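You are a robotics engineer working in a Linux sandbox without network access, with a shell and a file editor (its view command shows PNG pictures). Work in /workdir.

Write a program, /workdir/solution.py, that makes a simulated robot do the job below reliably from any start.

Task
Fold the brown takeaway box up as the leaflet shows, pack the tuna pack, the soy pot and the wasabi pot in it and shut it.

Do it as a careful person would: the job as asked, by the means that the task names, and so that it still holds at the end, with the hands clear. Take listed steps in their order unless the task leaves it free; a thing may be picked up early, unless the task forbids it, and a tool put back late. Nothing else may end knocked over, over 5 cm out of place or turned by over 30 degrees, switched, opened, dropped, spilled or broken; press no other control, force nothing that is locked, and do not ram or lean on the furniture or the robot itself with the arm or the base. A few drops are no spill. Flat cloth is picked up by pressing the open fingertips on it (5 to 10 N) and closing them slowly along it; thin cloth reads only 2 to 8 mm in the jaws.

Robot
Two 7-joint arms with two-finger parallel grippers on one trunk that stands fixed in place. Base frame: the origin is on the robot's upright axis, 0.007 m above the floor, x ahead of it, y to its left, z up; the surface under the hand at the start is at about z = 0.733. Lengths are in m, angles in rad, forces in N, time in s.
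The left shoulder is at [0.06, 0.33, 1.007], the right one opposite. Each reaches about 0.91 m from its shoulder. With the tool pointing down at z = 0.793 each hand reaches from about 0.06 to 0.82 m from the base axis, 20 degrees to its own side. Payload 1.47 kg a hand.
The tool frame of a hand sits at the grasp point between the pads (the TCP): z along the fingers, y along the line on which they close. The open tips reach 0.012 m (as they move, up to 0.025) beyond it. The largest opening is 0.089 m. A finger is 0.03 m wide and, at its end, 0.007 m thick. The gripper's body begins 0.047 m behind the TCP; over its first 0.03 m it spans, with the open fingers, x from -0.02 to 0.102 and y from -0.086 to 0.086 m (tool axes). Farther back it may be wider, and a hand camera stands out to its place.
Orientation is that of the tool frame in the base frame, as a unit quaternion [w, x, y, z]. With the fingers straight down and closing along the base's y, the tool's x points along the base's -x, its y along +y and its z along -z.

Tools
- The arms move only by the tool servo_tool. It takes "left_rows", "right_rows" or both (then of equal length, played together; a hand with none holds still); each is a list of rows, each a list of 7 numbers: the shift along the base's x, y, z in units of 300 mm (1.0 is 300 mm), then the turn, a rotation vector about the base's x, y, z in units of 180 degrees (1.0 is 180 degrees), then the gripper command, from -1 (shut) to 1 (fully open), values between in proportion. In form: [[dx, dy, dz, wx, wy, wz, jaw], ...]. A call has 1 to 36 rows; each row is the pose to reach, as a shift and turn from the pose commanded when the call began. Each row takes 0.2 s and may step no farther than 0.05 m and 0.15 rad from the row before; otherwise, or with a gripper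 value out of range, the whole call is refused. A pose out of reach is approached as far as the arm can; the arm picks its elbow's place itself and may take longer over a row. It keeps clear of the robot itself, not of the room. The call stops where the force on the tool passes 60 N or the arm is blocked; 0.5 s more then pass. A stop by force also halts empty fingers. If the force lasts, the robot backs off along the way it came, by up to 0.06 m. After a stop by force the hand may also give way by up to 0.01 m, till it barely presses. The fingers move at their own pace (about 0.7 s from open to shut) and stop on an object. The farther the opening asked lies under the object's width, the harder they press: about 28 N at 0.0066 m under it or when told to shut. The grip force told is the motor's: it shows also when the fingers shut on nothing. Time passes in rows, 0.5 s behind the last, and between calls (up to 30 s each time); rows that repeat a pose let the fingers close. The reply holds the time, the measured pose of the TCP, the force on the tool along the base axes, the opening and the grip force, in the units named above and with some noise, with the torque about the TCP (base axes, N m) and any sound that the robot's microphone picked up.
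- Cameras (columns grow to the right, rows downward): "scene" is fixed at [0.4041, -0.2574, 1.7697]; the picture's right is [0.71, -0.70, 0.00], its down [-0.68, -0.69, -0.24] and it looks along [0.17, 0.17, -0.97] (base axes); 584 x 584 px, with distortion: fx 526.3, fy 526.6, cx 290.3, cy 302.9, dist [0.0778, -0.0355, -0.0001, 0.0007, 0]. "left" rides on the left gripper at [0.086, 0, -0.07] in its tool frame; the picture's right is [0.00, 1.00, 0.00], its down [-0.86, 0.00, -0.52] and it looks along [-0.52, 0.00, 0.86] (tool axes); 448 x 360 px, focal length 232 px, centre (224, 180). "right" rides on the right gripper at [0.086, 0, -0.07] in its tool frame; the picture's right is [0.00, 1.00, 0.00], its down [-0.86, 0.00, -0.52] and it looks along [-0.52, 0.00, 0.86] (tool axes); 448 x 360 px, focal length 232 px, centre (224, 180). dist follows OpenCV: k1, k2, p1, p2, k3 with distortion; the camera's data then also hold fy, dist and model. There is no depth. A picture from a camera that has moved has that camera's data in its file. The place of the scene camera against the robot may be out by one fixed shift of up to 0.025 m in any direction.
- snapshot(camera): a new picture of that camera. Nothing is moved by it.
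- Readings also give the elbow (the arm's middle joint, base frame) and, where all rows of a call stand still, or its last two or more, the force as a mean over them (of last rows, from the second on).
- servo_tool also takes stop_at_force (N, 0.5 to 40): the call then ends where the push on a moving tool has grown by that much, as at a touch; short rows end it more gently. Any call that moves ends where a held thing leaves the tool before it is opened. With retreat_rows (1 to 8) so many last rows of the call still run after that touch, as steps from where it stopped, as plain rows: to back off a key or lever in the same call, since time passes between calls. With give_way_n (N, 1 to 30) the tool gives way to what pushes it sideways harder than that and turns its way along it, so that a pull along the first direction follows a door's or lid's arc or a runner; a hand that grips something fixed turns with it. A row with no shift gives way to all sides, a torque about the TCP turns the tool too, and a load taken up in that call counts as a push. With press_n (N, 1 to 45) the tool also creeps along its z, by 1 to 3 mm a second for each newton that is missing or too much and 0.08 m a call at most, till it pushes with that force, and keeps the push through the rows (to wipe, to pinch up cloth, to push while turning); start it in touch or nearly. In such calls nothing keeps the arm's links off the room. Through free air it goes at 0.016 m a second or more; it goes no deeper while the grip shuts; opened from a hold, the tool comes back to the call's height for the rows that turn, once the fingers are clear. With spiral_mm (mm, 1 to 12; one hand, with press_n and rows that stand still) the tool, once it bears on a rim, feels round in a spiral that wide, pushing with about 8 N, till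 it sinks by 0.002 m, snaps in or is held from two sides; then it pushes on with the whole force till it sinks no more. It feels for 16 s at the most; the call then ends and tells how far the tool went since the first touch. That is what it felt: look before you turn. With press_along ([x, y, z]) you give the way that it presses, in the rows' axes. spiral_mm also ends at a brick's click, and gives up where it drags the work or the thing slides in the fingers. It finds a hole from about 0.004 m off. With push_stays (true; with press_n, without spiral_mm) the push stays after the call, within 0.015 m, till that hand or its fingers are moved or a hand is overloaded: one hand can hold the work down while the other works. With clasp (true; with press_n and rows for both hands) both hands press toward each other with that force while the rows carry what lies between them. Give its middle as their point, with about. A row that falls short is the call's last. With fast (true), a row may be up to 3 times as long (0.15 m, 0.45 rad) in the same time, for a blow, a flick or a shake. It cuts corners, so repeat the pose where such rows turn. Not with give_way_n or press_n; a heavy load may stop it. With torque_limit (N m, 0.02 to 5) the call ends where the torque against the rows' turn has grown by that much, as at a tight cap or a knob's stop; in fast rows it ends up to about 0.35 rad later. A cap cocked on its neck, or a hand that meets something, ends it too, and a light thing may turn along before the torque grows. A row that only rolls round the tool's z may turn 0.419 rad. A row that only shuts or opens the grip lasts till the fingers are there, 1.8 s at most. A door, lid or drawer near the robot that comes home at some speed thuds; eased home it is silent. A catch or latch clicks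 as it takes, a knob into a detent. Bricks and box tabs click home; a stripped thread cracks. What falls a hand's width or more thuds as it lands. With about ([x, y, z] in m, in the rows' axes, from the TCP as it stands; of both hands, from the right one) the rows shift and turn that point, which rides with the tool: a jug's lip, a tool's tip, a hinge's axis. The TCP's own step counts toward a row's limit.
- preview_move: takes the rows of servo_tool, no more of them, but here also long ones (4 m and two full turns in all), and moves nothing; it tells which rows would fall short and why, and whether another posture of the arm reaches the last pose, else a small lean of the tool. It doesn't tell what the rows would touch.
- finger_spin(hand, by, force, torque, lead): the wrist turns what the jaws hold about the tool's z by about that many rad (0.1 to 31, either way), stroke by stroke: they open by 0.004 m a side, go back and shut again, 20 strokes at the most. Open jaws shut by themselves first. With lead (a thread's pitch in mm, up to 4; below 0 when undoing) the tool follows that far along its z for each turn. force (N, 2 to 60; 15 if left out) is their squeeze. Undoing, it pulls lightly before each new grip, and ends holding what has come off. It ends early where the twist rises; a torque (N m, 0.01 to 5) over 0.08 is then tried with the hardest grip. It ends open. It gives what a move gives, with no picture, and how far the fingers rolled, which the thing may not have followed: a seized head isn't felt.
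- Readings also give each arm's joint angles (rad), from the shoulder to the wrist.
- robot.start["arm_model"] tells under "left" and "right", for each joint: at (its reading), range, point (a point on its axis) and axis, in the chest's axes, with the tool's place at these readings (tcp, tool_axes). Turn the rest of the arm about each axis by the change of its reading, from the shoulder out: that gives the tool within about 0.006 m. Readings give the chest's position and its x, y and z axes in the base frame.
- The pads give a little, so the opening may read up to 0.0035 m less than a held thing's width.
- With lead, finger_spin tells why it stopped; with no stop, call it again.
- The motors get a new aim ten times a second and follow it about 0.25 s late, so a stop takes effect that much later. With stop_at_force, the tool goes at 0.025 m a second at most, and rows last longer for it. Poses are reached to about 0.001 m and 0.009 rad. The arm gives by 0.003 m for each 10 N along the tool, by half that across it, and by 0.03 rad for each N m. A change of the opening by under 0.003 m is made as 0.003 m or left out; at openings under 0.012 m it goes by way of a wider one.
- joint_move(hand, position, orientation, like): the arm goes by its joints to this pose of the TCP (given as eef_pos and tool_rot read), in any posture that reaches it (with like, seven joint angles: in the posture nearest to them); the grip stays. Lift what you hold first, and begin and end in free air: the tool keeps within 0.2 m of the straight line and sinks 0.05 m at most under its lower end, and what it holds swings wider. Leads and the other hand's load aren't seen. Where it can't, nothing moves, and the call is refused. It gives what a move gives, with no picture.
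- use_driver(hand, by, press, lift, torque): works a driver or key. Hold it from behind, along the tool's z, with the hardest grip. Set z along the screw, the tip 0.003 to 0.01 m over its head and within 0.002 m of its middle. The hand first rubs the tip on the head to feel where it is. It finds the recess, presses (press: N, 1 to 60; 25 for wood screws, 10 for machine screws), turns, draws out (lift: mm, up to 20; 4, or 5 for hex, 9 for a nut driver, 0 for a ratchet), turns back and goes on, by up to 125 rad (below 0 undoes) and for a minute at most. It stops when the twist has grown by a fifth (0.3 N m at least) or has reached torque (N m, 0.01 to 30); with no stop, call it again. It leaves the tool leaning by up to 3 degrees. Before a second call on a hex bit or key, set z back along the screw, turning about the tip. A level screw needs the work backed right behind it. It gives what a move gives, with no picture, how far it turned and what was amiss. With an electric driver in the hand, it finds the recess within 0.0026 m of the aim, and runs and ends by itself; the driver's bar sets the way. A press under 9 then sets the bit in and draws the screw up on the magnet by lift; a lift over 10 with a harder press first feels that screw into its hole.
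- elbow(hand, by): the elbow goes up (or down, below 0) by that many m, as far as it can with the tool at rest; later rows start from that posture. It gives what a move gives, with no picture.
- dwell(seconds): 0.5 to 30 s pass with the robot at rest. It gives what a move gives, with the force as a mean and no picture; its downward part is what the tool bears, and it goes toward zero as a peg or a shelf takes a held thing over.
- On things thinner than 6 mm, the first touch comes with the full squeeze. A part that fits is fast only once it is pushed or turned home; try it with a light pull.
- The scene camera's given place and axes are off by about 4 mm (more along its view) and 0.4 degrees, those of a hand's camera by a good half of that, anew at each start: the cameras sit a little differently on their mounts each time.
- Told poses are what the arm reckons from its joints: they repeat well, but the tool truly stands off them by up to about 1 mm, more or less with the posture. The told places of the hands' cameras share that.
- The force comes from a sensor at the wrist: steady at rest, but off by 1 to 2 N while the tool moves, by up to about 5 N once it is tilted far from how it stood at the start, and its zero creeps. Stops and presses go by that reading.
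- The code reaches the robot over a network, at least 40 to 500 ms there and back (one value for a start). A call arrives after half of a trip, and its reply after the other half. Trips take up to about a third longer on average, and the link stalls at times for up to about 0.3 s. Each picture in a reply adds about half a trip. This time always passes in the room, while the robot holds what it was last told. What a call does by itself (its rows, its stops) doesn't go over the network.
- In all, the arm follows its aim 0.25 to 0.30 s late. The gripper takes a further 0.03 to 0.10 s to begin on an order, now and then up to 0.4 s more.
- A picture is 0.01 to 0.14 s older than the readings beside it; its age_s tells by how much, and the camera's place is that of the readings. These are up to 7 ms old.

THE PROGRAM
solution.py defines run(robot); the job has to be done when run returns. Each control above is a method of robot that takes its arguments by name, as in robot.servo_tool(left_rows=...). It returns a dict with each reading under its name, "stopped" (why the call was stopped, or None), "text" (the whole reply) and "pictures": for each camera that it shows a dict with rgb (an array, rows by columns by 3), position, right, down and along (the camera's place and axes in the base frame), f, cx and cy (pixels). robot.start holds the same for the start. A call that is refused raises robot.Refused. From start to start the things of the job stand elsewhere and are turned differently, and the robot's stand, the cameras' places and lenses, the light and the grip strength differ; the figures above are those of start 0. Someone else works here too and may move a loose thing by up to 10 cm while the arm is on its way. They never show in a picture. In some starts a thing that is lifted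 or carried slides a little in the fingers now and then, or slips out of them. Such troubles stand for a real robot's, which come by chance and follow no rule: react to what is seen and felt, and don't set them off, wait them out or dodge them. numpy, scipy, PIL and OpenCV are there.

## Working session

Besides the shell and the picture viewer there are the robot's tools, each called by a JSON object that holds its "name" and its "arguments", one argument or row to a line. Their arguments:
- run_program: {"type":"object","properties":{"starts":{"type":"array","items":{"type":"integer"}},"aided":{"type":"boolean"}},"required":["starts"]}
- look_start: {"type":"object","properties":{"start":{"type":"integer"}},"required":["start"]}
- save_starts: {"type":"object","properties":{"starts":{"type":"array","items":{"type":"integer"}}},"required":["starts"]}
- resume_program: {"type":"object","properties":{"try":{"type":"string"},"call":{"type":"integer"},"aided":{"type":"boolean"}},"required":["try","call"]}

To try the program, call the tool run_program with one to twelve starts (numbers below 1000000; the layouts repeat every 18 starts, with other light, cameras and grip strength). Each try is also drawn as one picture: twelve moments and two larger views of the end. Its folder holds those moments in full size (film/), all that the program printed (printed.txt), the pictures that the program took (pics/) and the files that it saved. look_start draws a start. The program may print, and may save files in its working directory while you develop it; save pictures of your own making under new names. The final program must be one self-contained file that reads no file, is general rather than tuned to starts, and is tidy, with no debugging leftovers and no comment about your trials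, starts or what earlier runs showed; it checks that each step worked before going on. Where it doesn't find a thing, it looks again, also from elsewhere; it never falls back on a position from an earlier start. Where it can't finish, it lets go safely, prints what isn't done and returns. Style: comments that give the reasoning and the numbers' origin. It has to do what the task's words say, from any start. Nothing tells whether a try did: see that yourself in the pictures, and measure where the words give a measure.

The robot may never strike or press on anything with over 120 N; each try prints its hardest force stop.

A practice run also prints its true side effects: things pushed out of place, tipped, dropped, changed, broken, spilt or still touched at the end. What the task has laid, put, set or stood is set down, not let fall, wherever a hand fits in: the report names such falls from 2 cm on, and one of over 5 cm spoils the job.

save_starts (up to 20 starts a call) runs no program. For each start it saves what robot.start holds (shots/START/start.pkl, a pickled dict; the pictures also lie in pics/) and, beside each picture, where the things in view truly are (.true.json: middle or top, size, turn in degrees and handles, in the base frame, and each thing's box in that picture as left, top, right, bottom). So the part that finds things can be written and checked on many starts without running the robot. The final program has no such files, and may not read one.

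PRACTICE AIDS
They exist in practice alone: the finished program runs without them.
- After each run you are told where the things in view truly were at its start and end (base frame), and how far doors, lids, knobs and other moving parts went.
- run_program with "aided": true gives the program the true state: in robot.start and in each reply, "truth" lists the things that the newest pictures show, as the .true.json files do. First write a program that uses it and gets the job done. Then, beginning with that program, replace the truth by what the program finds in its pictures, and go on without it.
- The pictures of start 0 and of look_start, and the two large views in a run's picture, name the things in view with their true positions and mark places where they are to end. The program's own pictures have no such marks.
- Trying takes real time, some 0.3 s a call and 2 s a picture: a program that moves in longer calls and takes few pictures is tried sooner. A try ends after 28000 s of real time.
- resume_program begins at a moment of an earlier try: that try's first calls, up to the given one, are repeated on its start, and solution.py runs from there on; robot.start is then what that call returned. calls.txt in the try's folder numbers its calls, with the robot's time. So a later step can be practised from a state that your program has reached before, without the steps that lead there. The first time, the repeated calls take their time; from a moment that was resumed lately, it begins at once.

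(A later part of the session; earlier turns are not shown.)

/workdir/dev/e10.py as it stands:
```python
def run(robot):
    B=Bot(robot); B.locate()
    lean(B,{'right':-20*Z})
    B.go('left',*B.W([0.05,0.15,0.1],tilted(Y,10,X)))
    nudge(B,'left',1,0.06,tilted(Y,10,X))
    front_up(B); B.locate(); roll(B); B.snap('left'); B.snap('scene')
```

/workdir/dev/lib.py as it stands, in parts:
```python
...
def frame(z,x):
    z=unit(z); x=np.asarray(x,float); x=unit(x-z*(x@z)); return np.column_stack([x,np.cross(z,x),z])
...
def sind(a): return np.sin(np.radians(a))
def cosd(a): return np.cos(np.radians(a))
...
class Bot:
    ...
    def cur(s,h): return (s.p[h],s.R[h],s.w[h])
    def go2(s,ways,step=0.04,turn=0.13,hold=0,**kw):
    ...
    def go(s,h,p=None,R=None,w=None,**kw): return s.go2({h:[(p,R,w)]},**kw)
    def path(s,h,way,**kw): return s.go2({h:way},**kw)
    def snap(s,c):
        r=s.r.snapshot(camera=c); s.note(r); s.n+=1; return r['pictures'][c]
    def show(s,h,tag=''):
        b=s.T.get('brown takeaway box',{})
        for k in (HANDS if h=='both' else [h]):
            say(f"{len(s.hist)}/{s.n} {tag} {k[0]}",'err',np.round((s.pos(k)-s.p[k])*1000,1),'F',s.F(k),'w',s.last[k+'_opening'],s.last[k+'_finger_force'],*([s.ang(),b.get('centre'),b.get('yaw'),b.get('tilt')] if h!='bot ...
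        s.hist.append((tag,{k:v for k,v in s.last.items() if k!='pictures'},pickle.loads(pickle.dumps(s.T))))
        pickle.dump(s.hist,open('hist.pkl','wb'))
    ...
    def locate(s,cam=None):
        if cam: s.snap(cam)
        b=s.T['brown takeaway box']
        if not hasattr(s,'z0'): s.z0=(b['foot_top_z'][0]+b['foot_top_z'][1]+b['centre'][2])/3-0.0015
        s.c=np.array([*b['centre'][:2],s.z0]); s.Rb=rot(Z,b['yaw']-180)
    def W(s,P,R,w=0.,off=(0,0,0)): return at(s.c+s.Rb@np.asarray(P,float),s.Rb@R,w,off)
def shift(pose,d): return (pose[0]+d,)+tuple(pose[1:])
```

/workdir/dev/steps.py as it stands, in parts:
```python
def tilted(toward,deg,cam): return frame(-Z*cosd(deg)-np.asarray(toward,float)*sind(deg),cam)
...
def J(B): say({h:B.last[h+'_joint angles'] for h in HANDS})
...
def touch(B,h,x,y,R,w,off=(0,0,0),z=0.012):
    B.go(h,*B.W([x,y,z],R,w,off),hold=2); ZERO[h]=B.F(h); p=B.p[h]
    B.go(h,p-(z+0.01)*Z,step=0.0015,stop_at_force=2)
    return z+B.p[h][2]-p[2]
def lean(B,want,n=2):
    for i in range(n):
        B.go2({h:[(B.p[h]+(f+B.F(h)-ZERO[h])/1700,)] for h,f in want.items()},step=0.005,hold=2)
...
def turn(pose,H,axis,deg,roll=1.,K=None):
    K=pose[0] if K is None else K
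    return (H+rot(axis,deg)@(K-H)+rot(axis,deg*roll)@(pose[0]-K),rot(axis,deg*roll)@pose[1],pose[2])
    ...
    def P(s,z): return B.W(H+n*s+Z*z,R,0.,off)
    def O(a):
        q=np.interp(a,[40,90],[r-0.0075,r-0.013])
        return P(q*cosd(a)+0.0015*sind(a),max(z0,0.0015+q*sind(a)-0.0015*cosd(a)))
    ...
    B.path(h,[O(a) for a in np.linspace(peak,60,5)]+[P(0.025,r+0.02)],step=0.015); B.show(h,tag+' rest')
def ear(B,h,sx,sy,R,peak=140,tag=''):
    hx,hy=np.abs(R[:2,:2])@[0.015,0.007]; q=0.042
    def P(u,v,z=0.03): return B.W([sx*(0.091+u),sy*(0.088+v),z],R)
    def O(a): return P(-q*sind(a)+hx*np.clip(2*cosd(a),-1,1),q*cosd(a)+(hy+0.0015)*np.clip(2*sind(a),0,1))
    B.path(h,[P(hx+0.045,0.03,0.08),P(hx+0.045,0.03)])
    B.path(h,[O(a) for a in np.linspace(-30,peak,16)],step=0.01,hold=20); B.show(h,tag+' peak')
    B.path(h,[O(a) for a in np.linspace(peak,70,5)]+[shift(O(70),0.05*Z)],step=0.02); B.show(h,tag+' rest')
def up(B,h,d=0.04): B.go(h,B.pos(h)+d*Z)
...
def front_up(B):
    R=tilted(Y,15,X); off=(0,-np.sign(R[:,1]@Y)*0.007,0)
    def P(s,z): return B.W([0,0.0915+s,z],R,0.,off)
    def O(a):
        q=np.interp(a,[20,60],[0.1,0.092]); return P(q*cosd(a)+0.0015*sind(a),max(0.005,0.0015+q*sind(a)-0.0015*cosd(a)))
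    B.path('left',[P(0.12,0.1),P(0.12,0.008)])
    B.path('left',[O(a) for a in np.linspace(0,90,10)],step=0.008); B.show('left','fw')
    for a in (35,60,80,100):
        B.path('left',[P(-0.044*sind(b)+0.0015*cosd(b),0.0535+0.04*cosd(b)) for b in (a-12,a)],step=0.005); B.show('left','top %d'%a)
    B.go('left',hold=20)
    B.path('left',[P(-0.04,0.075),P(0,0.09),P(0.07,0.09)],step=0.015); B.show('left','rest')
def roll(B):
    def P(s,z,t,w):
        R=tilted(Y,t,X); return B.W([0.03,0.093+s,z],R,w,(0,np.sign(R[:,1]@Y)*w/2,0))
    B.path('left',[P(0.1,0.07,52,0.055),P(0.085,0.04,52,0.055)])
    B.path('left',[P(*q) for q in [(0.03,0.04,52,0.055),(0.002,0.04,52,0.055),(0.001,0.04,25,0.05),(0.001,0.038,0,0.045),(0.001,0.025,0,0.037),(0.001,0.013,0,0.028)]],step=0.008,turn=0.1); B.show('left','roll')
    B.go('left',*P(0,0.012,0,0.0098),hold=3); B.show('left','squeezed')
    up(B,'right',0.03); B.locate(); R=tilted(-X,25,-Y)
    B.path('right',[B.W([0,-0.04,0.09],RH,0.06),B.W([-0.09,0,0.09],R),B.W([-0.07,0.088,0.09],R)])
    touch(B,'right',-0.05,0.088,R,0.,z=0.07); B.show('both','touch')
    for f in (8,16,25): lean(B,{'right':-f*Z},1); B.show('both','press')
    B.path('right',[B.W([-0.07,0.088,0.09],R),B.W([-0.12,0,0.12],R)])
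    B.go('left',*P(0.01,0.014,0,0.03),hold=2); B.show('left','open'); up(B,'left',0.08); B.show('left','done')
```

View /workdir/runs/032_start1/film.png

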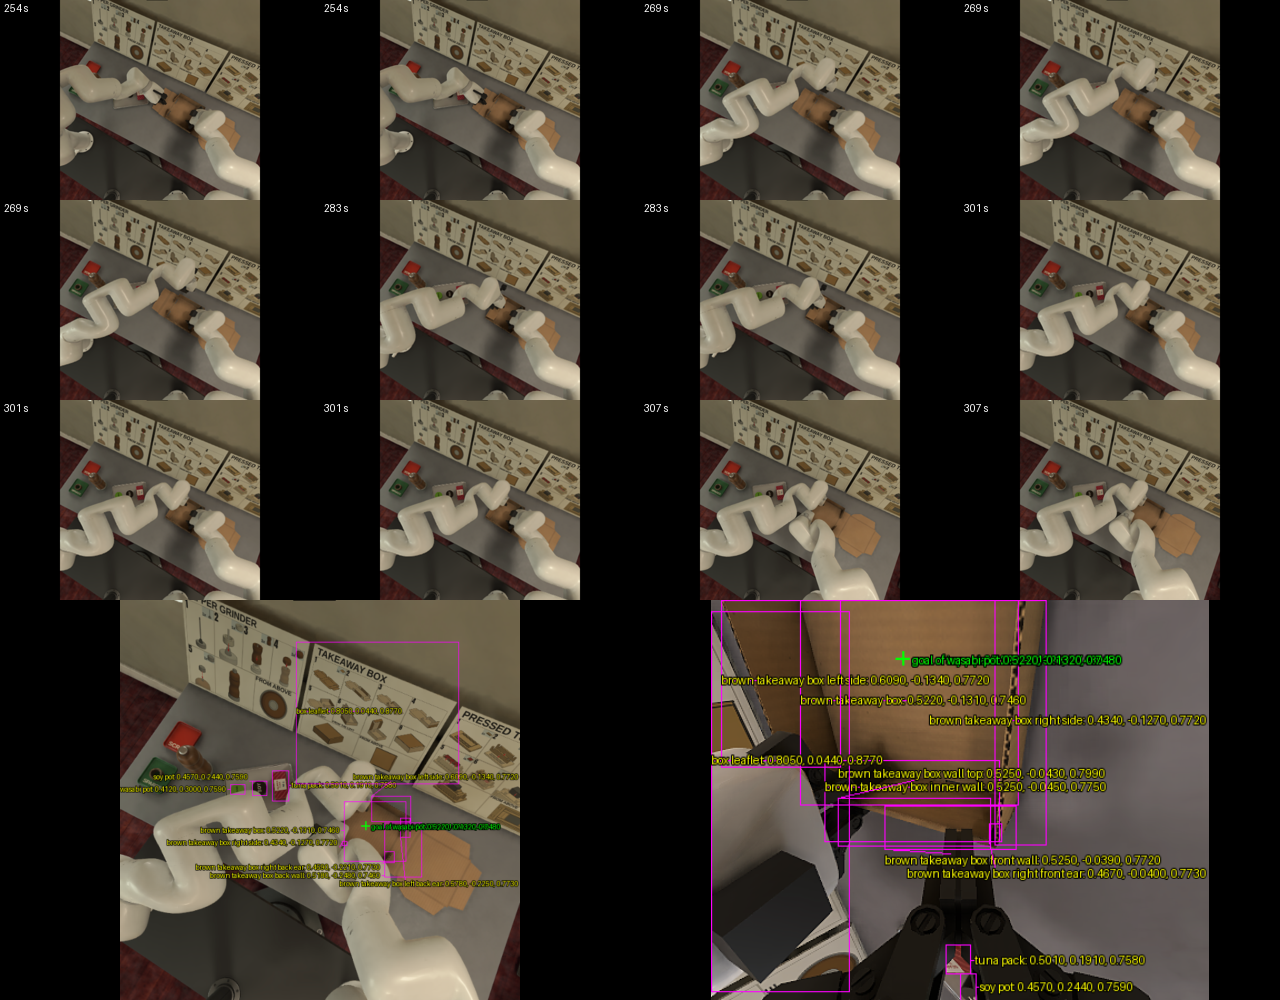

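```bash
cd /workdir && python3 - <<'E'
s=open('dev/steps.py').read()
s=s.replace("for a in (35,60,80,100):","for a in (35,65):")
s=s.replace('''    B.go('left',hold=20)
    B.path('left',[P(-0.04,0.075)''','''    for u,z in ((0.03,0.064),(0.022,0.058),(0.021,0.053),(0.021,0.049),(0.021,0.045)):
        B.go('left',*P(-u,z),step=0.005); B.show('left','flat %s'%z)
    B.go('left',hold=20); B.show('left','flat')
    B.path('left',[P(-0.025,0.07)''')
a=s.index("    B.go('left',*P(0,0.012,0,0.0098)"); b=s.index("    B.go('left',*P(0.01,0.014,0,0.03)")
s=s[:a]+'''    for q in [(0,0.013,0,0.02),(0,0.013,0,0.014),(-0.0049,0.012,0,0.)]:
        B.go('left',*P(*q),hold=2); B.show('left','roll %s'%(q,))
'''+s[b:]
s=s.replace("B.W([0.03,0.093+s,z]","B.W([0.0,0.093+s,z]")
open('dev/steps.py','w').write(s)
E
cat dev/lib.py dev/steps.py dev/e10.py > solution.py
```

```text
(no output)
```

{"name": "resume_program", "arguments": {
  "try": "030_start1",
  "call": 108,
  "aided": true
}}

```text
start 1: the program ran to its end; ended at 314 s after 27 calls; force stops 0; side effects: takeaway is still touched; picture: runs/033_start1/film.png
truly, at the start (base frame, m): brown takeaway box middle [0.523, -0.13, 0.746], turned 177.0 degrees; tuna pack middle [0.501, 0.191, 0.758], turned 39.0 degrees; brown takeaway box inside top [0.523, -0.132, 0.747], turned 177.0 degrees; soy pot middle [0.457, 0.244, 0.759], turned 39.0 degrees; wasabi pot middle [0.412, 0.3, 0.759], turned 39.0 degrees; grinder nut middle [0.415, 0.442, 0.911], turned -87.0 degrees; grinder head middle [0.415, 0.442, 0.88], turned -87.0 degrees; brown takeaway box right side middle [0.411, -0.125, 0.746], turned to 0.0 degrees (shut 90.0, open 0.0); grinder barrel middle [0.415, 0.442, 0.816], turned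 -87.0 degrees; brown takeaway box right back ear middle [0.406, -0.241, 0.746], turned to 0.1 degrees (shut 90.0, open 0.0); brown takeaway box back wall middle [0.518, -0.247, 0.746], turned to 0.0 degrees (shut 90.0, open 0.0); brown takeaway box right front ear middle [0.417, -0.007, 0.746], turned to -0.0 degrees (shut 90.0, open 0.0); order tray middle [0.457, 0.244, 0.748], turned 39.0 degrees; brown takeaway box front wall middle [0.529, -0.013, 0.746], turned to 0.1 degrees (shut 90.0, open 0.0); grinder foot middle [0.415, 0.442, 0.828], turned -87.0 degrees; brown takeaway box wall top middle [0.531, 0.016, 0.746], turned to 0.0 degrees (shut 90.0, open 0.0)
truly, at the end (base frame, m): brown takeaway box middle [0.522, -0.125, 0.746], turned 178.0 degrees; tuna pack middle [0.501, 0.191, 0.758], turned 39.0 degrees; brown takeaway box inside top [0.522, -0.127, 0.747], turned 178.0 degrees; soy pot middle [0.457, 0.244, 0.759], turned 39.0 degrees; wasabi pot middle [0.412, 0.3, 0.759], turned 39.0 degrees; brown takeaway box inner wall middle [0.525, -0.026, 0.805], turned to 41.9 degrees (shut 90.0, open 0.0); brown takeaway box right back ear middle [0.461, -0.216, 0.772], turned to 81.0 degrees (shut 90.0, open 0.0); brown takeaway box back wall middle [0.519, -0.242, 0.746], turned to 0.7 degrees (shut 90.0, open 0.0); brown takeaway box left back ear middle [0.579, -0.219, 0.772], turned to 81.2 degrees (shut 90.0, open 0.0); brown takeaway box wall top middle [0.526, -0.003, 0.789], turned to 56.7 degrees (shut 90.0, open 0.0); brown takeaway box front wall middle [0.525, -0.018, 0.766], turned to 51.4 degrees (shut 90.0, open 0.0); brown takeaway box right side middle [0.435, -0.123, 0.772], turned to 88.2 degrees (shut 90.0, open 0.0); brown takeaway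 box left side middle [0.609, -0.127, 0.772], turned to 88.8 degrees (shut 90.0, open 0.0); brown takeaway box left front ear middle [0.583, -0.037, 0.772], turned to 86.4 degrees (shut 90.0, open 0.0); brown takeaway box right front ear middle [0.467, -0.033, 0.772], turned to 85.9 degrees (shut 90.0, open 0.0); brown takeaway box lid middle [0.516, -0.354, 0.746], turned to -0.9 degrees (shut 90.0, open 0.0)
truly, parts that move: brown takeaway box right side turns from 90 (shut) to 0 (open) degrees: 0 at the start, 0 to 90.2 on the way, 88.2 at the end; brown takeaway box right back ear turns from 90 (shut) to 0 (open) degrees: 0.1 at the start, 0.1 to 81 on the way, 81 at the end; brown takeaway box back wall turns from 90 (shut) to 0 (open) degrees: 0 at the start, 0 to 0.8 on the way, 0.7 at the end; brown takeaway box right front ear turns from 90 (shut) to 0 (open) degrees: -0 at the start, -0 to 97.5 on the way, 85.9 at the end; brown takeaway box front wall turns from 90 (shut) to 0 (open) degrees: 0.1 at the start, 0.1 to 91 on the way, 51.4 at the end; brown takeaway box wall top turns from 90 (shut) to 0 (open) degrees: 0 at the start, 0 to 97.2 on the way, 56.7 at the end; brown takeaway box inner wall turns from 90 (shut) to 0 (open) degrees: 0.3 at the start, 0.3 to 80.8 on the way, 41.9 at the end; brown takeaway box left back ear turns from 90 (shut) to 0 (open) degrees: 81.3 at the start, 81.2 to 81.3 on the way, 81.2 at the end
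```

```bash
cd /workdir && ./L . 210 | sed 's/[lr]be.[0-9]* //g' | tail -n +3
```

```text
1/6 nudged l err [0.4 0.7 0.2] F [0.1 0.3 0.6] w 0.0 22.8 fw=11 lfe=80 ls=89 rfe=82 rs=88 [0.522, -0.129, 0.746] 178.0 0
2/8 fw l err [-0.1  0.3 -0.4] F [-0.1  1.4  0.9] w 0.0 22.2 fw=85 iw=7 lfe=89 ls=83 rfe=89 rs=84 wt=8 [0.523, -0.13, 0.746] 178.0 0
3/9 top 35 l err [0.3 1.4 0.5] F [-0.5  3.9  2.6] w 0.0 22.5 fw=91 iw=13 lfe=95 ls=83 rfe=96 rs=84 wt=20 [0.523, -0.13, 0.746] 178.0 0
4/10 top 65 l err [0.4 1.2 1.3] F [-0.1  3.3  3.9] w 0.0 22.9 fw=91 iw=13 lfe=96 ls=83 rfe=98 rs=84 wt=51 [0.523, -0.13, 0.746] 178.0 0
5/11 flat 0.064 l err [ 0.5 -2.9  3.6] F [1.  0.  5.8] w 0.0 22.4 fw=91 iw=13 lfe=97 ls=84 rfe=96 rs=84 wt=55 [0.523, -0.13, 0.746] 178.0 0
6/12 flat 0.058 l err [ 0.4 -3.5  5.4] F [-0.2 -0.3  7.8] w 0.0 22.2 fw=91 iw=12 lfe=97 ls=84 rfe=96 rs=84 wt=58 [0.523, -0.13, 0.746] 178.0 0
7/13 flat 0.053 l err [ 0.7 -4.7  7.5] F [-1.2 -0.9 11.3] w 0.0 22.3 fw=91 iw=11 lfe=98 ls=85 rfe=97 rs=85 wt=67 [0.523, -0.13, 0.746] 178.0 0
8/14 flat 0.049 l err [ 0.7 -4.5  7.9] F [-1.8 -0.9 11.8] w 0.0 22.9 fw=90 iw=10 lfe=96 ls=88 rfe=96 rs=88 wt=82 [0.523, -0.13, 0.746] 178.0 0
9/15 flat 0.045 l err [ 0.9 -4.   7.9] F [-1.8 -0.8 11.3] w 0.0 22.7 fw=89 iw=9 lfe=91 ls=90 rfe=92 rs=90 wt=97 [0.523, -0.13, 0.746] 178.0 0
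10/16 flat l err [ 1.  -4.   7.8] F [-1.4 -0.8 11.2] w 0.0 22.4 fw=89 iw=9 lfe=90 ls=90 rfe=90 rs=90 wt=97 [0.523, -0.13, 0.746] 178.0 0
11/17 rest l err [-0.3  0.1 -0.2] F [0.2 0.2 1. ] w 0.0 22.4 fw=51 lfe=86 ls=89 rfe=86 rs=88 wt=55 [0.523, -0.129, 0.746] 178.0 0
12/20 roll l err [1.  0.6 0.4] F [ 0.3 -1.7  2.9] w 0.0296 1.3 fw=89 iw=56 lfe=90 ls=90 rfe=90 rs=90 wt=97 [0.523, -0.128, 0.746] 178.0 0
13/21 roll (0, 0.013, 0, 0.02) l err [ 0.8  0.6 -0.1] F [ 1.5 -1.9  2.2] w 0.0239 13.3 fw=89 iw=64 lfe=90 ls=90 rfe=90 rs=90 wt=96 [0.523, -0.127, 0.746] 178.0 0
14/22 roll (0, 0.013, 0, 0.014) l err [-0.1  0.1 -0.2] F [ 1.2 -2.3  2.6] w 0.0208 24.0 fw=89 iw=77 lfe=90 ls=90 rfe=90 rs=90 wt=87 [0.522, -0.127, 0.746] 178.0 0
15/23 roll (-0.0049, 0.012, 0, 0.0) l err [-0.2 -1.5  1.5] F [-0.4 -3.   4.3] w 0.0199 22.3 fw=89 iw=81 lfe=90 ls=90 rfe=90 rs=90 wt=84 [0.522, -0.127, 0.746] 178.0 0
16/24 open l err [-0.3  0.1 -0.9] F [-0.6 -1.9  0.1] w 0.0304 1.7 fw=88 iw=76 lfe=90 ls=90 rfe=90 rs=90 wt=85 [0.522, -0.126, 0.746] 178.0 0
17/25 done l err [ 0.2  0.1 -0.7] F [ 0.   0.2 -0.2] w 0.03 0.1 fw=51 iw=42 lfe=86 ls=89 rfe=86 rs=88 wt=57 [0.522, -0.125, 0.746] 178.0 0
```

```bash
cd /workdir && tail -8 runs/033_start1/calls.txt | cut -c1-150; cat > dev/e11.py <<'E'
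def run(robot):
    B=Bot(robot); B.locate()
    lean(B,{'right':-20*Z})
    def P(s,z,t): return B.W([0,0.088+s,z],tilted(Y,t,X),0.)
    for t in (5,10,15,0,-8,0):
        B.go('left',*P(-0.003 if t>0 else 0,0.012,t),turn=0.05,hold=2); B.show('left','tilt %d'%t)
    B.go('left',w=0.03,hold=2); B.show('left','open'); up(B,'left',0.08); B.show('left','done'); B.snap('left')
E
cat dev/lib.py dev/steps.py dev/e11.py > solution.py
```

```text
128 305.1 s servo_tool
129 306.6 s servo_tool
130 308.5 s servo_tool
131 309.9 s servo_tool
132 311.4 s servo_tool
133 313.4 s servo_tool
134 313.7 s snapshot
135 314.1 s snapshot
```

{"name": "resume_program", "arguments": {
  "try": "033_start1",
  "call": 131,
  "aided": true
}}

```text
start 1: the program ran to its end; ended at 330 s after 11 calls; force stops 0; side effects: takeaway is still touched; picture: runs/034_start1/film.png
truly, at the start (base frame, m): brown takeaway box middle [0.523, -0.13, 0.746], turned 177.0 degrees; tuna pack middle [0.501, 0.191, 0.758], turned 39.0 degrees; brown takeaway box inside top [0.523, -0.132, 0.747], turned 177.0 degrees; soy pot middle [0.457, 0.244, 0.759], turned 39.0 degrees; wasabi pot middle [0.412, 0.3, 0.759], turned 39.0 degrees; grinder nut middle [0.415, 0.442, 0.911], turned -87.0 degrees; grinder head middle [0.415, 0.442, 0.88], turned -87.0 degrees; brown takeaway box right side middle [0.411, -0.125, 0.746], turned to 0.0 degrees (shut 90.0, open 0.0); grinder barrel middle [0.415, 0.442, 0.816], turned -87.0 degrees; brown takeaway box right back ear middle [0.406, -0.241, 0.746], turned to 0.1 degrees (shut 90.0, open 0.0); brown takeaway box back wall middle [0.518, -0.247, 0.746], turned to 0.0 degrees (shut 90.0, open 0.0); brown takeaway box right front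 ear middle [0.417, -0.007, 0.746], turned to -0.0 degrees (shut 90.0, open 0.0); order tray middle [0.457, 0.244, 0.748], turned 39.0 degrees; brown takeaway box front wall middle [0.529, -0.013, 0.746], turned to 0.1 degrees (shut 90.0, open 0.0); grinder foot middle [0.415, 0.442, 0.828], turned -87.0 degrees; brown takeaway box wall top middle [0.531, 0.016, 0.746], turned to 0.0 degrees (shut 90.0, open 0.0)
truly, at the end (base frame, m): brown takeaway box middle [0.523, -0.126, 0.746], turned 178.0 degrees; tuna pack middle [0.501, 0.191, 0.758], turned 39.0 degrees; brown takeaway box inside top [0.523, -0.128, 0.747], turned 178.0 degrees; soy pot middle [0.457, 0.244, 0.759], turned 39.0 degrees; wasabi pot middle [0.412, 0.3, 0.759], turned 39.0 degrees; brown takeaway box wall top middle [0.525, -0.038, 0.798], turned to 79.8 degrees (shut 90.0, open 0.0); brown takeaway box right back ear middle [0.462, -0.217, 0.772], turned to 81.0 degrees (shut 90.0, open 0.0); brown takeaway box back wall middle [0.519, -0.244, 0.746], turned to 0.8 degrees (shut 90.0, open 0.0); brown takeaway box left back ear middle [0.578, -0.22, 0.772], turned to 81.3 degrees (shut 90.0, open 0.0); brown takeaway box inner wall middle [0.525, -0.042, 0.773], turned to 99.2 degrees (shut 90.0, open 0.0); brown takeaway box front wall middle [0.525, -0.035, 0.772], turned to 89.5 degrees (shut 90.0, open 0.0); brown takeaway box right side middle [0.436, -0.124, 0.772], turned to 89.9 degrees (shut 90.0, open 0.0); brown takeaway box left side middle [0.609, -0.129, 0.772], turned to 90.0 degrees (shut 90.0, open 0.0); brown takeaway box left front ear middle [0.582, -0.04, 0.772], turned to 89.6 degrees (shut 90.0, open 0.0); brown takeaway box lid middle [0.516, -0.355, 0.746],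 turned to -1.0 degrees (shut 90.0, open 0.0); brown takeaway box right lid wing middle [0.414, -0.356, 0.747], turned to 1.3 degrees (shut 90.0, open 0.0)
truly, parts that move: brown takeaway box right side turns from 90 (shut) to 0 (open) degrees: 0 at the start, 0 to 90.2 on the way, 89.9 at the end; brown takeaway box right back ear turns from 90 (shut) to 0 (open) degrees: 0.1 at the start, 0.1 to 81 on the way, 81 at the end; brown takeaway box back wall turns from 90 (shut) to 0 (open) degrees: 0 at the start, 0 to 0.8 on the way, 0.8 at the end; brown takeaway box right front ear turns from 90 (shut) to 0 (open) degrees: -0 at the start, -0 to 97.5 on the way, 89.6 at the end; brown takeaway box front wall turns from 90 (shut) to 0 (open) degrees: 0.1 at the start, 0.1 to 91 on the way, 89.5 at the end; brown takeaway box wall top turns from 90 (shut) to 0 (open) degrees: 0 at the start, 0 to 97.2 on the way, 79.8 at the end; brown takeaway box inner wall turns from 90 (shut) to 0 (open) degrees: 0.3 at the start, 0.3 to 108.3 on the way, 99.2 at the end; brown takeaway box left back ear turns from 90 (shut) to 0 (open) degrees: 81.3 at the start, 81.3 to 81.3 on the way, 81.3 at the end
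```

```bash
cd /workdir && ./L . 210 | sed 's/[lr]be.[0-9]* //g'
```

```text
runs/034_start1
0/3 tilt 5 l err [1.3 2.8 2.1] F [ 1.3 -2.3  7.7] w 0.0105 28.2 fw=90 iw=108 lfe=90 ls=90 rfe=90 rs=90 wt=71 [0.523, -0.126, 0.746] 178.0 0
1/4 tilt 10 l err [1.5 1.3 1.4] F [ 1.3 -4.1  7.8] w 0.0145 26.2 fw=90 iw=108 lfe=90 ls=90 rfe=90 rs=90 wt=71 [0.523, -0.126, 0.746] 178.0 0
2/5 tilt 15 l err [ 1.4 -0.4  0.7] F [ 3.5 -7.5  5.6] w 0.0181 27.2 fw=90 iw=108 lfe=90 ls=90 rfe=90 rs=90 wt=71 [0.523, -0.126, 0.746] 178.0 0
3/6 tilt 0 l err [ 1.1  1.4 -0.5] F [ 2.3 -2.8  3.5] w 0.0092 19.0 fw=90 iw=101 lfe=90 ls=90 rfe=90 rs=90 wt=80 [0.523, -0.126, 0.746] 178.0 0
   ! 7 ['heard: click, click']
4/7 tilt -8 l err [ 1.1  3.8 -0.4] F [0.5 1.4 3.6] w 0.0132 27.2 fw=90 iw=101 lfe=90 ls=90 rfe=90 rs=90 wt=80 [0.523, -0.126, 0.746] 178.0 0
5/8 tilt 0 l err [ 1.   1.5 -1.1] F [ 4.1 -4.6  0.9] w 0.0097 19.0 fw=90 iw=101 lfe=90 ls=90 rfe=90 rs=90 wt=80 [0.523, -0.126, 0.746] 178.0 0
6/9 open l err [ 1.   0.9 -0.9] F [0.2 0.3 0. ] w 0.0296 0.1 fw=90 iw=99 lfe=90 ls=90 rfe=90 rs=90 wt=80 [0.523, -0.126, 0.746] 178.0 0
7/10 done l err [-0.2  2.5 -2.3] F [ 0.   0.  -0.3] w 0.0296 0.1 fw=90 iw=99 lfe=90 ls=90 rfe=90 rs=90 wt=80 [0.523, -0.126, 0.746] 178.0 0
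```

```bash
cd /workdir
cat >> dev/steps.py <<'E'
def seat(B):
    R=tilted(Y,0,X)
    B.go('left',*B.W([0,0.088,0.08],R)); touch(B,'left',0,0.087,R,0.,z=0.062); lean(B,{'left':-28*Z}); B.show('left','seat'); up(B,'left',0.03); B.show('left','seated')
def lidpose(B,x,s,e,w,lean_=0.):
    d=-Y*cosd(e)+Z*sind(e)
    return B.W(np.array([x,-0.0915,0.0015])+s*d,frame(-d*cosd(lean_)-X*sind(lean_),X),w)
def lid_sets(B):
    R=tilted(Y,0,X)
    B.path('left',[B.W([0,0.088,0.08],R,0.04),B.W([0,0.088,0.014],R,0.04)]); B.go('left',*B.W([0,0.088,0.014],R,0.),hold=4)
    up(B,'right',0.03); B.go('right',B.p['right']+0.1*Z); B.locate()
    ax=B.Rb@X; Hf=B.c+B.Rb@[0,0.093,0]; Hb=B.c+B.Rb@[0,-0.0915,0.0015]; g=B.cur('left'); T=35
    def tip_(p,t): return turn(p,Hf,-ax,t)
    B.go('right',*tip_(lidpose(B,0,0.31,-2,0.08),T))
    B.path('left',[tip_(g,t) for t in np.linspace(0,T,6)]); B.snap('right'); B.show('left','tipped')
    B.go('right',*tip_(lidpose(B,0,0.235,-2,0.08),T),step=0.02); B.go('right',*tip_(lidpose(B,0,0.235,-2,0.025),T),hold=3)
    ts=np.linspace(T,0,8)
    B.go2({'left':[tip_(g,t) for t in ts],'right':[tip_(lidpose(B,0,0.235,T-t,0.025),t) for t in ts]},step=0.02); B.show('both','down')
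    B.path('right',[lidpose(B,0,0.235,e,0.025) for e in np.linspace(T,95,8)],step=0.03); B.show('both','back up'); J(B)
    E=55
    B.path('right',[lidpose(B,0,0.235,e,0.025) for e in np.linspace(95,E,5)],step=0.03)
    B.go('right',*lidpose(B,0,0.29,E,0.07)); B.show('right','free')
    d=B.Rb@(-Y*cosd(E)+Z*sind(E))
    for sx in (1,-1):
        l=0 if sx>0 else -20
        B.path('right',[lidpose(B,sx*0.11,0.29,E,0.07,l),lidpose(B,sx*0.108,0.186,E,0.07,l)],step=0.03); p=lidpose(B,sx*0.108,0.186,E,0.,l); B.go('right',*p,hold=5); B.show('right','wing pinch')
        H=Hb+sx*0.082*ax
        B.path('right',[turn(p,H,sx*d,a) for a in np.linspace(0,65,8)],hold=10); B.show('both','wing twist')
        B.path('right',[turn(p,H,sx*d,a) for a in np.linspace(65,35,4)]); B.go('right',w=0.03,hold=2); B.go('right',B.p['right']+0.105*d); B.show('right','wing free')
    B.path('right',[lidpose(B,0,0.29,E,0.07),lidpose(B,0,0.235,E,0.07)],step=0.03); B.go('right',*lidpose(B,0,0.235,E,0.),hold=5); B.show('right','flap pinch')
    def F(e,a): return turn(lidpose(B,0,0.235,e,0.),Hb+0.224*B.Rb@(-Y*cosd(e)+Z*sind(e)),-ax,a)
    B.path('right',[F(E*(1-t),80*t) for t in np.linspace(0,1,10)],step=0.025,hold=20); B.show('both','flat'); J(B)
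    B.go('left',w=0.04,hold=3); up(B,'left',0.12); B.show('both','let go')
E
cat > dev/e11.py <<'E'
def run(robot):
    B=Bot(robot); B.locate()
    seat(B); lid_sets(B); B.snap('scene')
E
cat dev/lib.py dev/steps.py dev/e11.py > solution.py; tail -2 runs/034_start1/calls.txt
```

```text
141 329.7 s servo_tool
142 329.9 s snapshot
```

{"name": "resume_program", "arguments": {
  "try": "034_start1",
  "call": 142,
  "aided": true
}}

```text
start 1: the program ran to its end; ended at 412 s after 37 calls; force stops 0; side effects: takeaway flap is still touched; picture: runs/035_start1/film.png
truly, at the start (base frame, m): brown takeaway box middle [0.523, -0.13, 0.746], turned 177.0 degrees; tuna pack middle [0.501, 0.191, 0.758], turned 39.0 degrees; brown takeaway box inside top [0.523, -0.132, 0.747], turned 177.0 degrees; soy pot middle [0.457, 0.244, 0.759], turned 39.0 degrees; wasabi pot middle [0.412, 0.3, 0.759], turned 39.0 degrees; grinder nut middle [0.415, 0.442, 0.911], turned -87.0 degrees; grinder head middle [0.415, 0.442, 0.88], turned -87.0 degrees; brown takeaway box right side middle [0.411, -0.125, 0.746], turned to 0.0 degrees (shut 90.0, open 0.0); grinder barrel middle [0.415, 0.442, 0.816], turned -87.0 degrees; brown takeaway box right back ear middle [0.406, -0.241, 0.746], turned to 0.1 degrees (shut 90.0, open 0.0); brown takeaway box back wall middle [0.518, -0.247, 0.746], turned to 0.0 degrees (shut 90.0, open 0.0); brown takeaway box right front ear middle [0.417, -0.007, 0.746], turned to -0.0 degrees (shut 90.0, open 0.0); order tray middle [0.457, 0.244, 0.748], turned 39.0 degrees; brown takeaway box front wall middle [0.529, -0.013, 0.746], turned to 0.1 degrees (shut 90.0, open 0.0); grinder foot middle [0.415, 0.442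, 0.828], turned -87.0 degrees; brown takeaway box wall top middle [0.531, 0.016, 0.746], turned to 0.0 degrees (shut 90.0, open 0.0)
truly, at the end (base frame, m): brown takeaway box middle [0.522, -0.127, 0.746], turned 178.0 degrees; tuna pack middle [0.501, 0.191, 0.758], turned 39.0 degrees; brown takeaway box inside top [0.522, -0.129, 0.748], turned 178.0 degrees; soy pot middle [0.457, 0.244, 0.759], turned 39.0 degrees; wasabi pot middle [0.412, 0.3, 0.759], turned 39.0 degrees; brown takeaway box lid flap middle [0.511, -0.463, 0.756], turned to 1.2 degrees (shut 90.0, open 0.0); brown takeaway box lid middle [0.514, -0.356, 0.75], turned to 2.9 degrees (shut 90.0, open 0.0); brown takeaway box wall top middle [0.525, -0.039, 0.797], turned to 92.0 degrees (shut 90.0, open 0.0); brown takeaway box front wall middle [0.526, -0.035, 0.772], turned to 89.5 degrees (shut 90.0, open 0.0); brown takeaway box inner wall middle [0.525, -0.043, 0.772], turned to 87.2 degrees (shut 90.0, open 0.0); brown takeaway box right lid wing middle [0.412, -0.356, 0.751], turned to 1.3 degrees (shut 90.0, open 0.0); brown takeaway box left lid wing middle [0.616, -0.363, 0.751], turned to 1.3 degrees (shut 90.0, open 0.0); brown takeaway box left front ear middle [0.583, -0.041, 0.772], turned to 89.6 degrees (shut 90.0, open 0.0); brown takeaway box left side middle [0.609, -0.13, 0.772], turned to 89.8 degrees (shut 90.0, open 0.0); brown takeaway box right side middle [0.436, -0.124, 0.772], turned to 89.7 degrees (shut 90.0, open 0.0); brown takeaway box back wall middle [0.518, -0.244, 0.746], turned to -0.0 degrees (shut 90.0, open 0.0)
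truly, parts that move: brown takeaway box right side turns from 90 (shut) to 0 (open) degrees: 0 at the start, 0 to 89.9 on the way, 89.7 at the end; brown takeaway box right back ear turns from 90 (shut) to 0 (open) degrees: 0.1 at the start, 0.1 to 81.1 on the way, 81.1 at the end; brown takeaway box back wall turns from 90 (shut) to 0 (open) degrees: 0 at the start, -0.5 to 1.5 on the way, -0 at the end; brown takeaway box right front ear turns from 90 (shut) to 0 (open) degrees: -0 at the start, -0 to -0 on the way, -0 at the end; brown takeaway box front wall turns from 90 (shut) to 0 (open) degrees: 0.1 at the start, 0.1 to 90.5 on the way, 89.5 at the end; brown takeaway box wall top turns from 90 (shut) to 0 (open) degrees: 0 at the start, 0 to 93.7 on the way, 92 at the end; brown takeaway box inner wall turns from 90 (shut) to 0 (open) degrees: 80.8 at the start, 80.8 to 108.3 on the way, 87.2 at the end; brown takeaway box left front ear turns from 90 (shut) to 0 (open) degrees: 89.5 at the start, 89.5 to 90.1 on the way, 89.6 at the end
```

```bash
cd /workdir && cat > L2 <<'E'
#!/bin/bash
./L "${1:-.}" 300 | sed -E 's/ ([lr][bf]e|[lr]s|fw)[=~][0-9]+//g' | cut -c1-${2:-200}
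E
chmod +x L2; ./L2
```

```text
runs/035_start1
0/5 seat l err [ 5.9 -4.6 17.7] F [-0.8  0.7 24.1] w 0.0 21.7 iw=86 wt=93 [0.523, -0.126, 0.746] 178.0 0
1/6 seated l err [ 0.3 -0.2 -0.5] F [0.  0.3 0. ] w 0.0 22.9 iw=86 wt=94 [0.523, -0.126, 0.746] 178.0 0
2/13 tipped l err [ 0.1 -0.5 -0.3] F [0.4 0.  1.9] w 0.0097 27.8 iw=87 l=-2 wt=94 [0.523, -0.11, 0.797] 178.0 34
3/16 down l err [ 0.8 -1.   0.9] F [0.1 0.5 0.3] w 0.0092 27.5
3/16 down r err [ 0.4 -0.4  0.3] F [-0.1  0.8 -0.6] w 0.0252 0.5 iw=87 l=18 wt=94 [0.523, -0.128, 0.748] 178.0 1
4/17 back up l err [ 0.4 -0.8  0.6] F [ 0.3 -0.3  0.2] w 0.0097 27.3
4/17 back up r err [ 0.7 -0.1  0.9] F [-0.1  0.   0. ] w 0.0248 0.1 iw=87 l=18 wt=94 [0.522, -0.127, 0.746] 178.0 0
{'left': [1.148, 0.735, -0.578, 1.672, 0.485, 0.881, 0.339], 'right': [-0.133, 0.033, 0.463, 1.89, -0.108, 1.251, 0.403]}
5/19 free r err [ 0.2 -0.3  0.4] F [-0.1  0.5  0.1] w 0.0695 0.1 iw=87 l=18 wt=94 [0.522, -0.127, 0.746] 178.0 0
6/21 wing pinch r err [-0.1 -0.9 -0. ] F [-0.3  0.6  0.1] w 0.0 22.0 iw=87 l=19 wt=94 [0.522, -0.127, 0.746] 178.0 0
7/22 wing twist l err [ 0.5 -0.7  0.7] F [0.5 0.1 0. ] w 0.0097 28.1
7/22 wing twist r err [ 0.6 -0.4  0.1] F [-0.1  0.6  0.1] w 0.0 22.5 iw=87 l=19 wt=94 [0.522, -0.127, 0.746] 178.0 0
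8/25 wing free r err [-0.3 -0.7 -1.4] F [-0.2  0.4 -0.1] w 0.03 0.1 iw=87 l~19 wt=94 [0.522, -0.127, 0.746] 178.0 0
9/27 wing pinch r err [ 0.3 -0.5 -0. ] F [-0.4  0.9 -0.2] w 0.0 23.0 iw=87 l=20 wt=94 [0.522, -0.127, 0.746] 178.0 0
10/28 wing twist l err [ 0.5 -0.7  0.7] F [0.  0.3 0. ] w 0.0097 28.2
10/28 wing twist r err [ 0.3 -0.5  0.3] F [-0.2  0.3 -0.2] w 0.0 22.4 iw=87 l=20 wt=94 [0.522, -0.127, 0.746] 178.0 0
11/31 wing free r err [-0.  -0.7  0.1] F [-0.4  0.8 -0.2] w 0.03 0.1 iw=87 l~20 wt=94 [0.522, -0.127, 0.746] 178.0 0
12/33 flap pinch r err [ 0.3 -0.6  0.3] F [-0.4  0.4  0. ] w 0.0 20.8 iw=87 l=21 wt=94 [0.522, -0.127, 0.746] 178.0 0
13/34 flat l err [ 0.5 -0.7  0.7] F [ 0.4 -0.2  0.5] w 0.0097 27.3
13/34 flat r err [ 0.2 -0.5  0.3] F [-0.2  0.1  0.1] w 0.0 20.8 iw=87 l=3 wt=94 [0.522, -0.127, 0.746] 178.0 0
{'left': [1.147, 0.735, -0.578, 1.674, 0.483, 0.88, 0.339], 'right': [-0.545, 0.333, 0.234, 2.211, 0.147, 0.658, -0.41]}
14/36 let go l err [ 0.5 -0.4  1. ] F [0.1 0.2 0.3] w 0.0403 0.1
14/36 let go r err [ 0.2 -0.4  0.3] F [-0.2  0.1  0.1] w 0.0 20.6 iw=87 l=3 wt=92 [0.522, -0.127, 0.746] 178.0 0
```

```bash
cd /workdir && python3 - <<'E'
s=open('dev/steps.py').read()
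s=s.replace("    up(B,'right',0.03); B.go('right',B.p['right']+0.1*Z); B.locate()\n","    up(B,'right',0.03); B.go('right',B.p['right']+0.06*Z); B.locate()\n    for sx in (1,-1): ear(B,'right',sx,-1,tilted(-Y,10,-Y),peak=158,tag='back ear',a0=55)\n    B.go('right',B.p['right']+0.1*Z)\n")
s=s.replace("def ear(B,h,sx,sy,R,peak=140,tag=''):","def ear(B,h,sx,sy,R,peak=140,tag='',a0=-45):")
s=s.replace("B.path(h,[P(hx+0.045,0.03,0.08),P(hx+0.045,0.03)])","B.path(h,[shift(O(a0),0.05*Z),O(a0)])").replace("np.linspace(-30,peak,16)","np.linspace(a0,peak,16)")
open('dev/steps.py','w').write(s)
E
cat dev/lib.py dev/steps.py dev/e11.py > solution.py
```

```text
(no output)
```

{"name": "resume_program", "arguments": {
  "try": "034_start1",
  "call": 142,
  "aided": true
}}

```text
start 1: the program ran to its end; ended at 439 s after 44 calls; force stops 0; side effects: takeaway flap is still touched; picture: runs/036_start1/film.png
truly, at the start (base frame, m): brown takeaway box middle [0.523, -0.13, 0.746], turned 177.0 degrees; tuna pack middle [0.501, 0.191, 0.758], turned 39.0 degrees; brown takeaway box inside top [0.523, -0.132, 0.747], turned 177.0 degrees; soy pot middle [0.457, 0.244, 0.759], turned 39.0 degrees; wasabi pot middle [0.412, 0.3, 0.759], turned 39.0 degrees; grinder nut middle [0.415, 0.442, 0.911], turned -87.0 degrees; grinder head middle [0.415, 0.442, 0.88], turned -87.0 degrees; brown takeaway box right side middle [0.411, -0.125, 0.746], turned to 0.0 degrees (shut 90.0, open 0.0); grinder barrel middle [0.415, 0.442, 0.816], turned -87.0 degrees; brown takeaway box right back ear middle [0.406, -0.241, 0.746], turned to 0.1 degrees (shut 90.0, open 0.0); brown takeaway box back wall middle [0.518, -0.247, 0.746], turned to 0.0 degrees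 (shut 90.0, open 0.0); brown takeaway box right front ear middle [0.417, -0.007, 0.746], turned to -0.0 degrees (shut 90.0, open 0.0); order tray middle [0.457, 0.244, 0.748], turned 39.0 degrees; brown takeaway box front wall middle [0.529, -0.013, 0.746], turned to 0.1 degrees (shut 90.0, open 0.0); grinder foot middle [0.415, 0.442, 0.828], turned -87.0 degrees; brown takeaway box wall top middle [0.531, 0.016, 0.746], turned to 0.0 degrees (shut 90.0, open 0.0)
truly, at the end (base frame, m): brown takeaway box middle [0.522, -0.126, 0.746], turned 178.0 degrees; tuna pack middle [0.501, 0.191, 0.758], turned 39.0 degrees; brown takeaway box inside top [0.522, -0.128, 0.748], turned 178.0 degrees; soy pot middle [0.457, 0.244, 0.759], turned 39.0 degrees; wasabi pot middle [0.412, 0.3, 0.759], turned 39.0 degrees; brown takeaway box lid flap middle [0.507, -0.462, 0.755], turned to 0.9 degrees (shut 90.0, open 0.0); brown takeaway box lid middle [0.512, -0.355, 0.752], turned to -3.4 degrees (shut 90.0, open 0.0); brown takeaway box wall top middle [0.525, -0.038, 0.797], turned to 91.8 degrees (shut 90.0, open 0.0); brown takeaway box front wall middle [0.525, -0.034, 0.772], turned to 89.5 degrees (shut 90.0, open 0.0); brown takeaway box inner wall middle [0.525, -0.042, 0.772], turned to 87.4 degrees (shut 90.0, open 0.0); brown takeaway box left lid wing middle [0.614, -0.363, 0.753], turned to 1.3 degrees (shut 90.0, open 0.0); brown takeaway box right lid wing middle [0.41, -0.354, 0.753], turned to 1.3 degrees (shut 90.0, open 0.0); brown takeaway box left front ear middle [0.583, -0.04, 0.772], turned to 89.6 degrees (shut 90.0, open 0.0); brown takeaway box left side middle [0.608, -0.13, 0.772], turned to 89.9 degrees (shut 90.0, open 0.0); brown takeaway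 box right side middle [0.435, -0.122, 0.772], turned to 89.8 degrees (shut 90.0, open 0.0); brown takeaway box back wall middle [0.517, -0.243, 0.748], turned to 4.8 degrees (shut 90.0, open 0.0)
truly, parts that move: brown takeaway box right side turns from 90 (shut) to 0 (open) degrees: 0 at the start, 0 to 89.9 on the way, 89.8 at the end; brown takeaway box right back ear turns from 90 (shut) to 0 (open) degrees: 0.1 at the start, 0.1 to 171.1 on the way, 99.4 at the end; brown takeaway box back wall turns from 90 (shut) to 0 (open) degrees: 0 at the start, -0.5 to 23.5 on the way, 4.8 at the end; brown takeaway box right front ear turns from 90 (shut) to 0 (open) degrees: -0 at the start, -0 to -0 on the way, -0 at the end; brown takeaway box front wall turns from 90 (shut) to 0 (open) degrees: 0.1 at the start, 0.1 to 90.5 on the way, 89.5 at the end; brown takeaway box wall top turns from 90 (shut) to 0 (open) degrees: 0 at the start, 0 to 93.5 on the way, 91.8 at the end; brown takeaway box left back ear turns from 90 (shut) to 0 (open) degrees: 81.3 at the start, 81.3 to 172 on the way, 99.8 at the end; brown takeaway box inner wall turns from 90 (shut) to 0 (open) degrees: 99.2 at the start, 85.7 to 99.2 on the way, 87.4 at the end
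```

```bash
cd /workdir && ./L 'ear'; ./L2 | grep -v ear | sed -E 's/ (iw|wt)[=~][0-9]+//g'
```

```text
runs/036_start1
2/12 back ear peak r err [-0.2 -0.7 -0.3] F [-0.9  0.1 -0.1] w 0.0 22.7 fw=90 iw=87 lbe=172 lfe=90 ls=90 rbe=81 rs=90 wt=93 [0.522, -0.126, 0.746] 178.0 0
3/13 back ear rest r err [ 0.5 -0.8 -0.1] F [-0.1  0.1  0.4] w 0.0 23.0 fw=90 iw=87 lbe=100 lfe=90 ls=90 rbe=81 rs=90 wt=93 [0.522, -0.126, 0.746] 178.0 0
4/15 back ear peak r err [ 0.4 -0.7  0.4] F [ 0.3 -0.3  0.2] w 0.0 22.7 fw=90 iw=87 lbe=100 lfe=90 ls=90 rbe=171 rs=90 wt=93 [0.522, -0.126, 0.746] 177.0 0
5/16 back ear rest r err [-0.  -1.2  0.4] F [0.  0.1 0. ] w 0.0 22.9 fw=90 iw=87 lbe=100 lfe=90 ls=90 rbe=100 rs=90 wt=93 [0.522, -0.126, 0.746] 178.0 0
runs/036_start1
0/5 seat l err [ 4.8 -3.7 17.4] F [-0.9 -0.6 24.3] w 0.0 22.5 [0.523, -0.126, 0.746] 178.0 0
1/6 seated l err [-0.3 -0.2 -0.1] F [ 0.  -0.1  0.1] w 0.0 22.8 [0.523, -0.126, 0.746] 178.0 0
6/20 tipped l err [0.4 0.3 0.1] F [0.4 0.5 2. ] w 0.0097 27.3 l=-2 [0.523, -0.109, 0.799] 178.0 34
7/23 down l err [-0.2  1.   0.4] F [0.4 0.6 0.1] w 0.0097 27.6
7/23 down r err [ 0.3 -0.7  0.3] F [-0.5  0.8 -0.4] w 0.0252 0.6 l=13 [0.522, -0.126, 0.748] 178.0 1
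8/24 back up l err [-0.4  1.1  0.1] F [0.  0.9 0.1] w 0.0092 27.4
8/24 back up r err [ 0.5 -0.3  0.5] F [-0.2 -0.6 -0.3] w 0.0252 0.3 l=12 [0.522, -0.126, 0.747] 178.0 0
{'left': [1.143, 0.728, -0.571, 1.684, 0.48, 0.871, 0.332], 'right': [0.117, 0.031, 0.209, 1.89, -0.098, 1.25, 0.393]}
9/26 free r err [-0.4 -0.3  0.2] F [-0.2  0.6 -0.1] w 0.0699 0.1 bw=23 [0.522, -0.126, 0.746] 178.0 0
10/28 wing pinch r err [ 0.4 -0.7  0.7] F [-0.2  0.5 -0.1] w 0.0 21.7 bw~23 [0.522, -0.126, 0.746] 178.0 0
11/29 wing twist l err [-0.4  0.6 -0.1] F [0.1 0.2 0.2] w 0.0092 27.9
11/29 wing twist r err [ 0.  -0.3  0.3] F [-0.2  0.3  0.2] w 0.0 21.9 bw~23 [0.522, -0.126, 0.746] 178.0 0
12/32 wing free r err [ 0.1 -1.1 -0. ] F [-0.4  0.7  0.1] w 0.03 0.0 bw=23 [0.522, -0.126, 0.746] 178.0 0
13/34 wing pinch r err [-0.6 -0.4  0.1] F [-0.6  0.8 -0.3] w 0.0 22.9 bw~23 [0.522, -0.126, 0.746] 178.0 0
14/35 wing twist l err [-0.4  0.6 -0.1] F [0.2 0.1 0.3] w 0.0092 28.0
14/35 wing twist r err [ 0.1 -0.7 -0.4] F [-0.3  0.4 -0.1] w 0.0 22.7 bw~23 [0.522, -0.126, 0.746] 178.0 0
15/38 wing free r err [-0.1 -0.5  0.6] F [-0.3  0.6 -0.4] w 0.03 0.0 bw=24 [0.522, -0.126, 0.746] 178.0 0
16/40 flap pinch r err [ 0.1 -1.1 -0.3] F [-0.3  0.5 -0.1] w 0.0 20.5 bw~24 [0.522, -0.126, 0.746] 178.0 0
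17/41 flat l err [-0.4  0.6  0. ] F [0.4 0.3 0.2] w 0.0092 27.5
17/41 flat r err [ 0.2 -0.1  0.1] F [-0.1  0.   0.1] w 0.0 20.5 bw~24 l=-3 [0.522, -0.126, 0.746] 178.0 0
{'left': [1.14, 0.73, -0.567, 1.681, 0.48, 0.874, 0.333], 'right': [-0.262, 0.323, -0.047, 2.215, 0.297, 0.665, -0.511]}
18/43 let go l err [-0.9  0.2 -0.7] F [-0.1  0.1  0. ] w 0.0403 0.1
18/43 let go r err [ 0.2 -0.1  0.1] F [-0.2  0.   0.1] w 0.0 20.7 bw=5 l=-3 [0.522, -0.126, 0.746] 178.0 0
```

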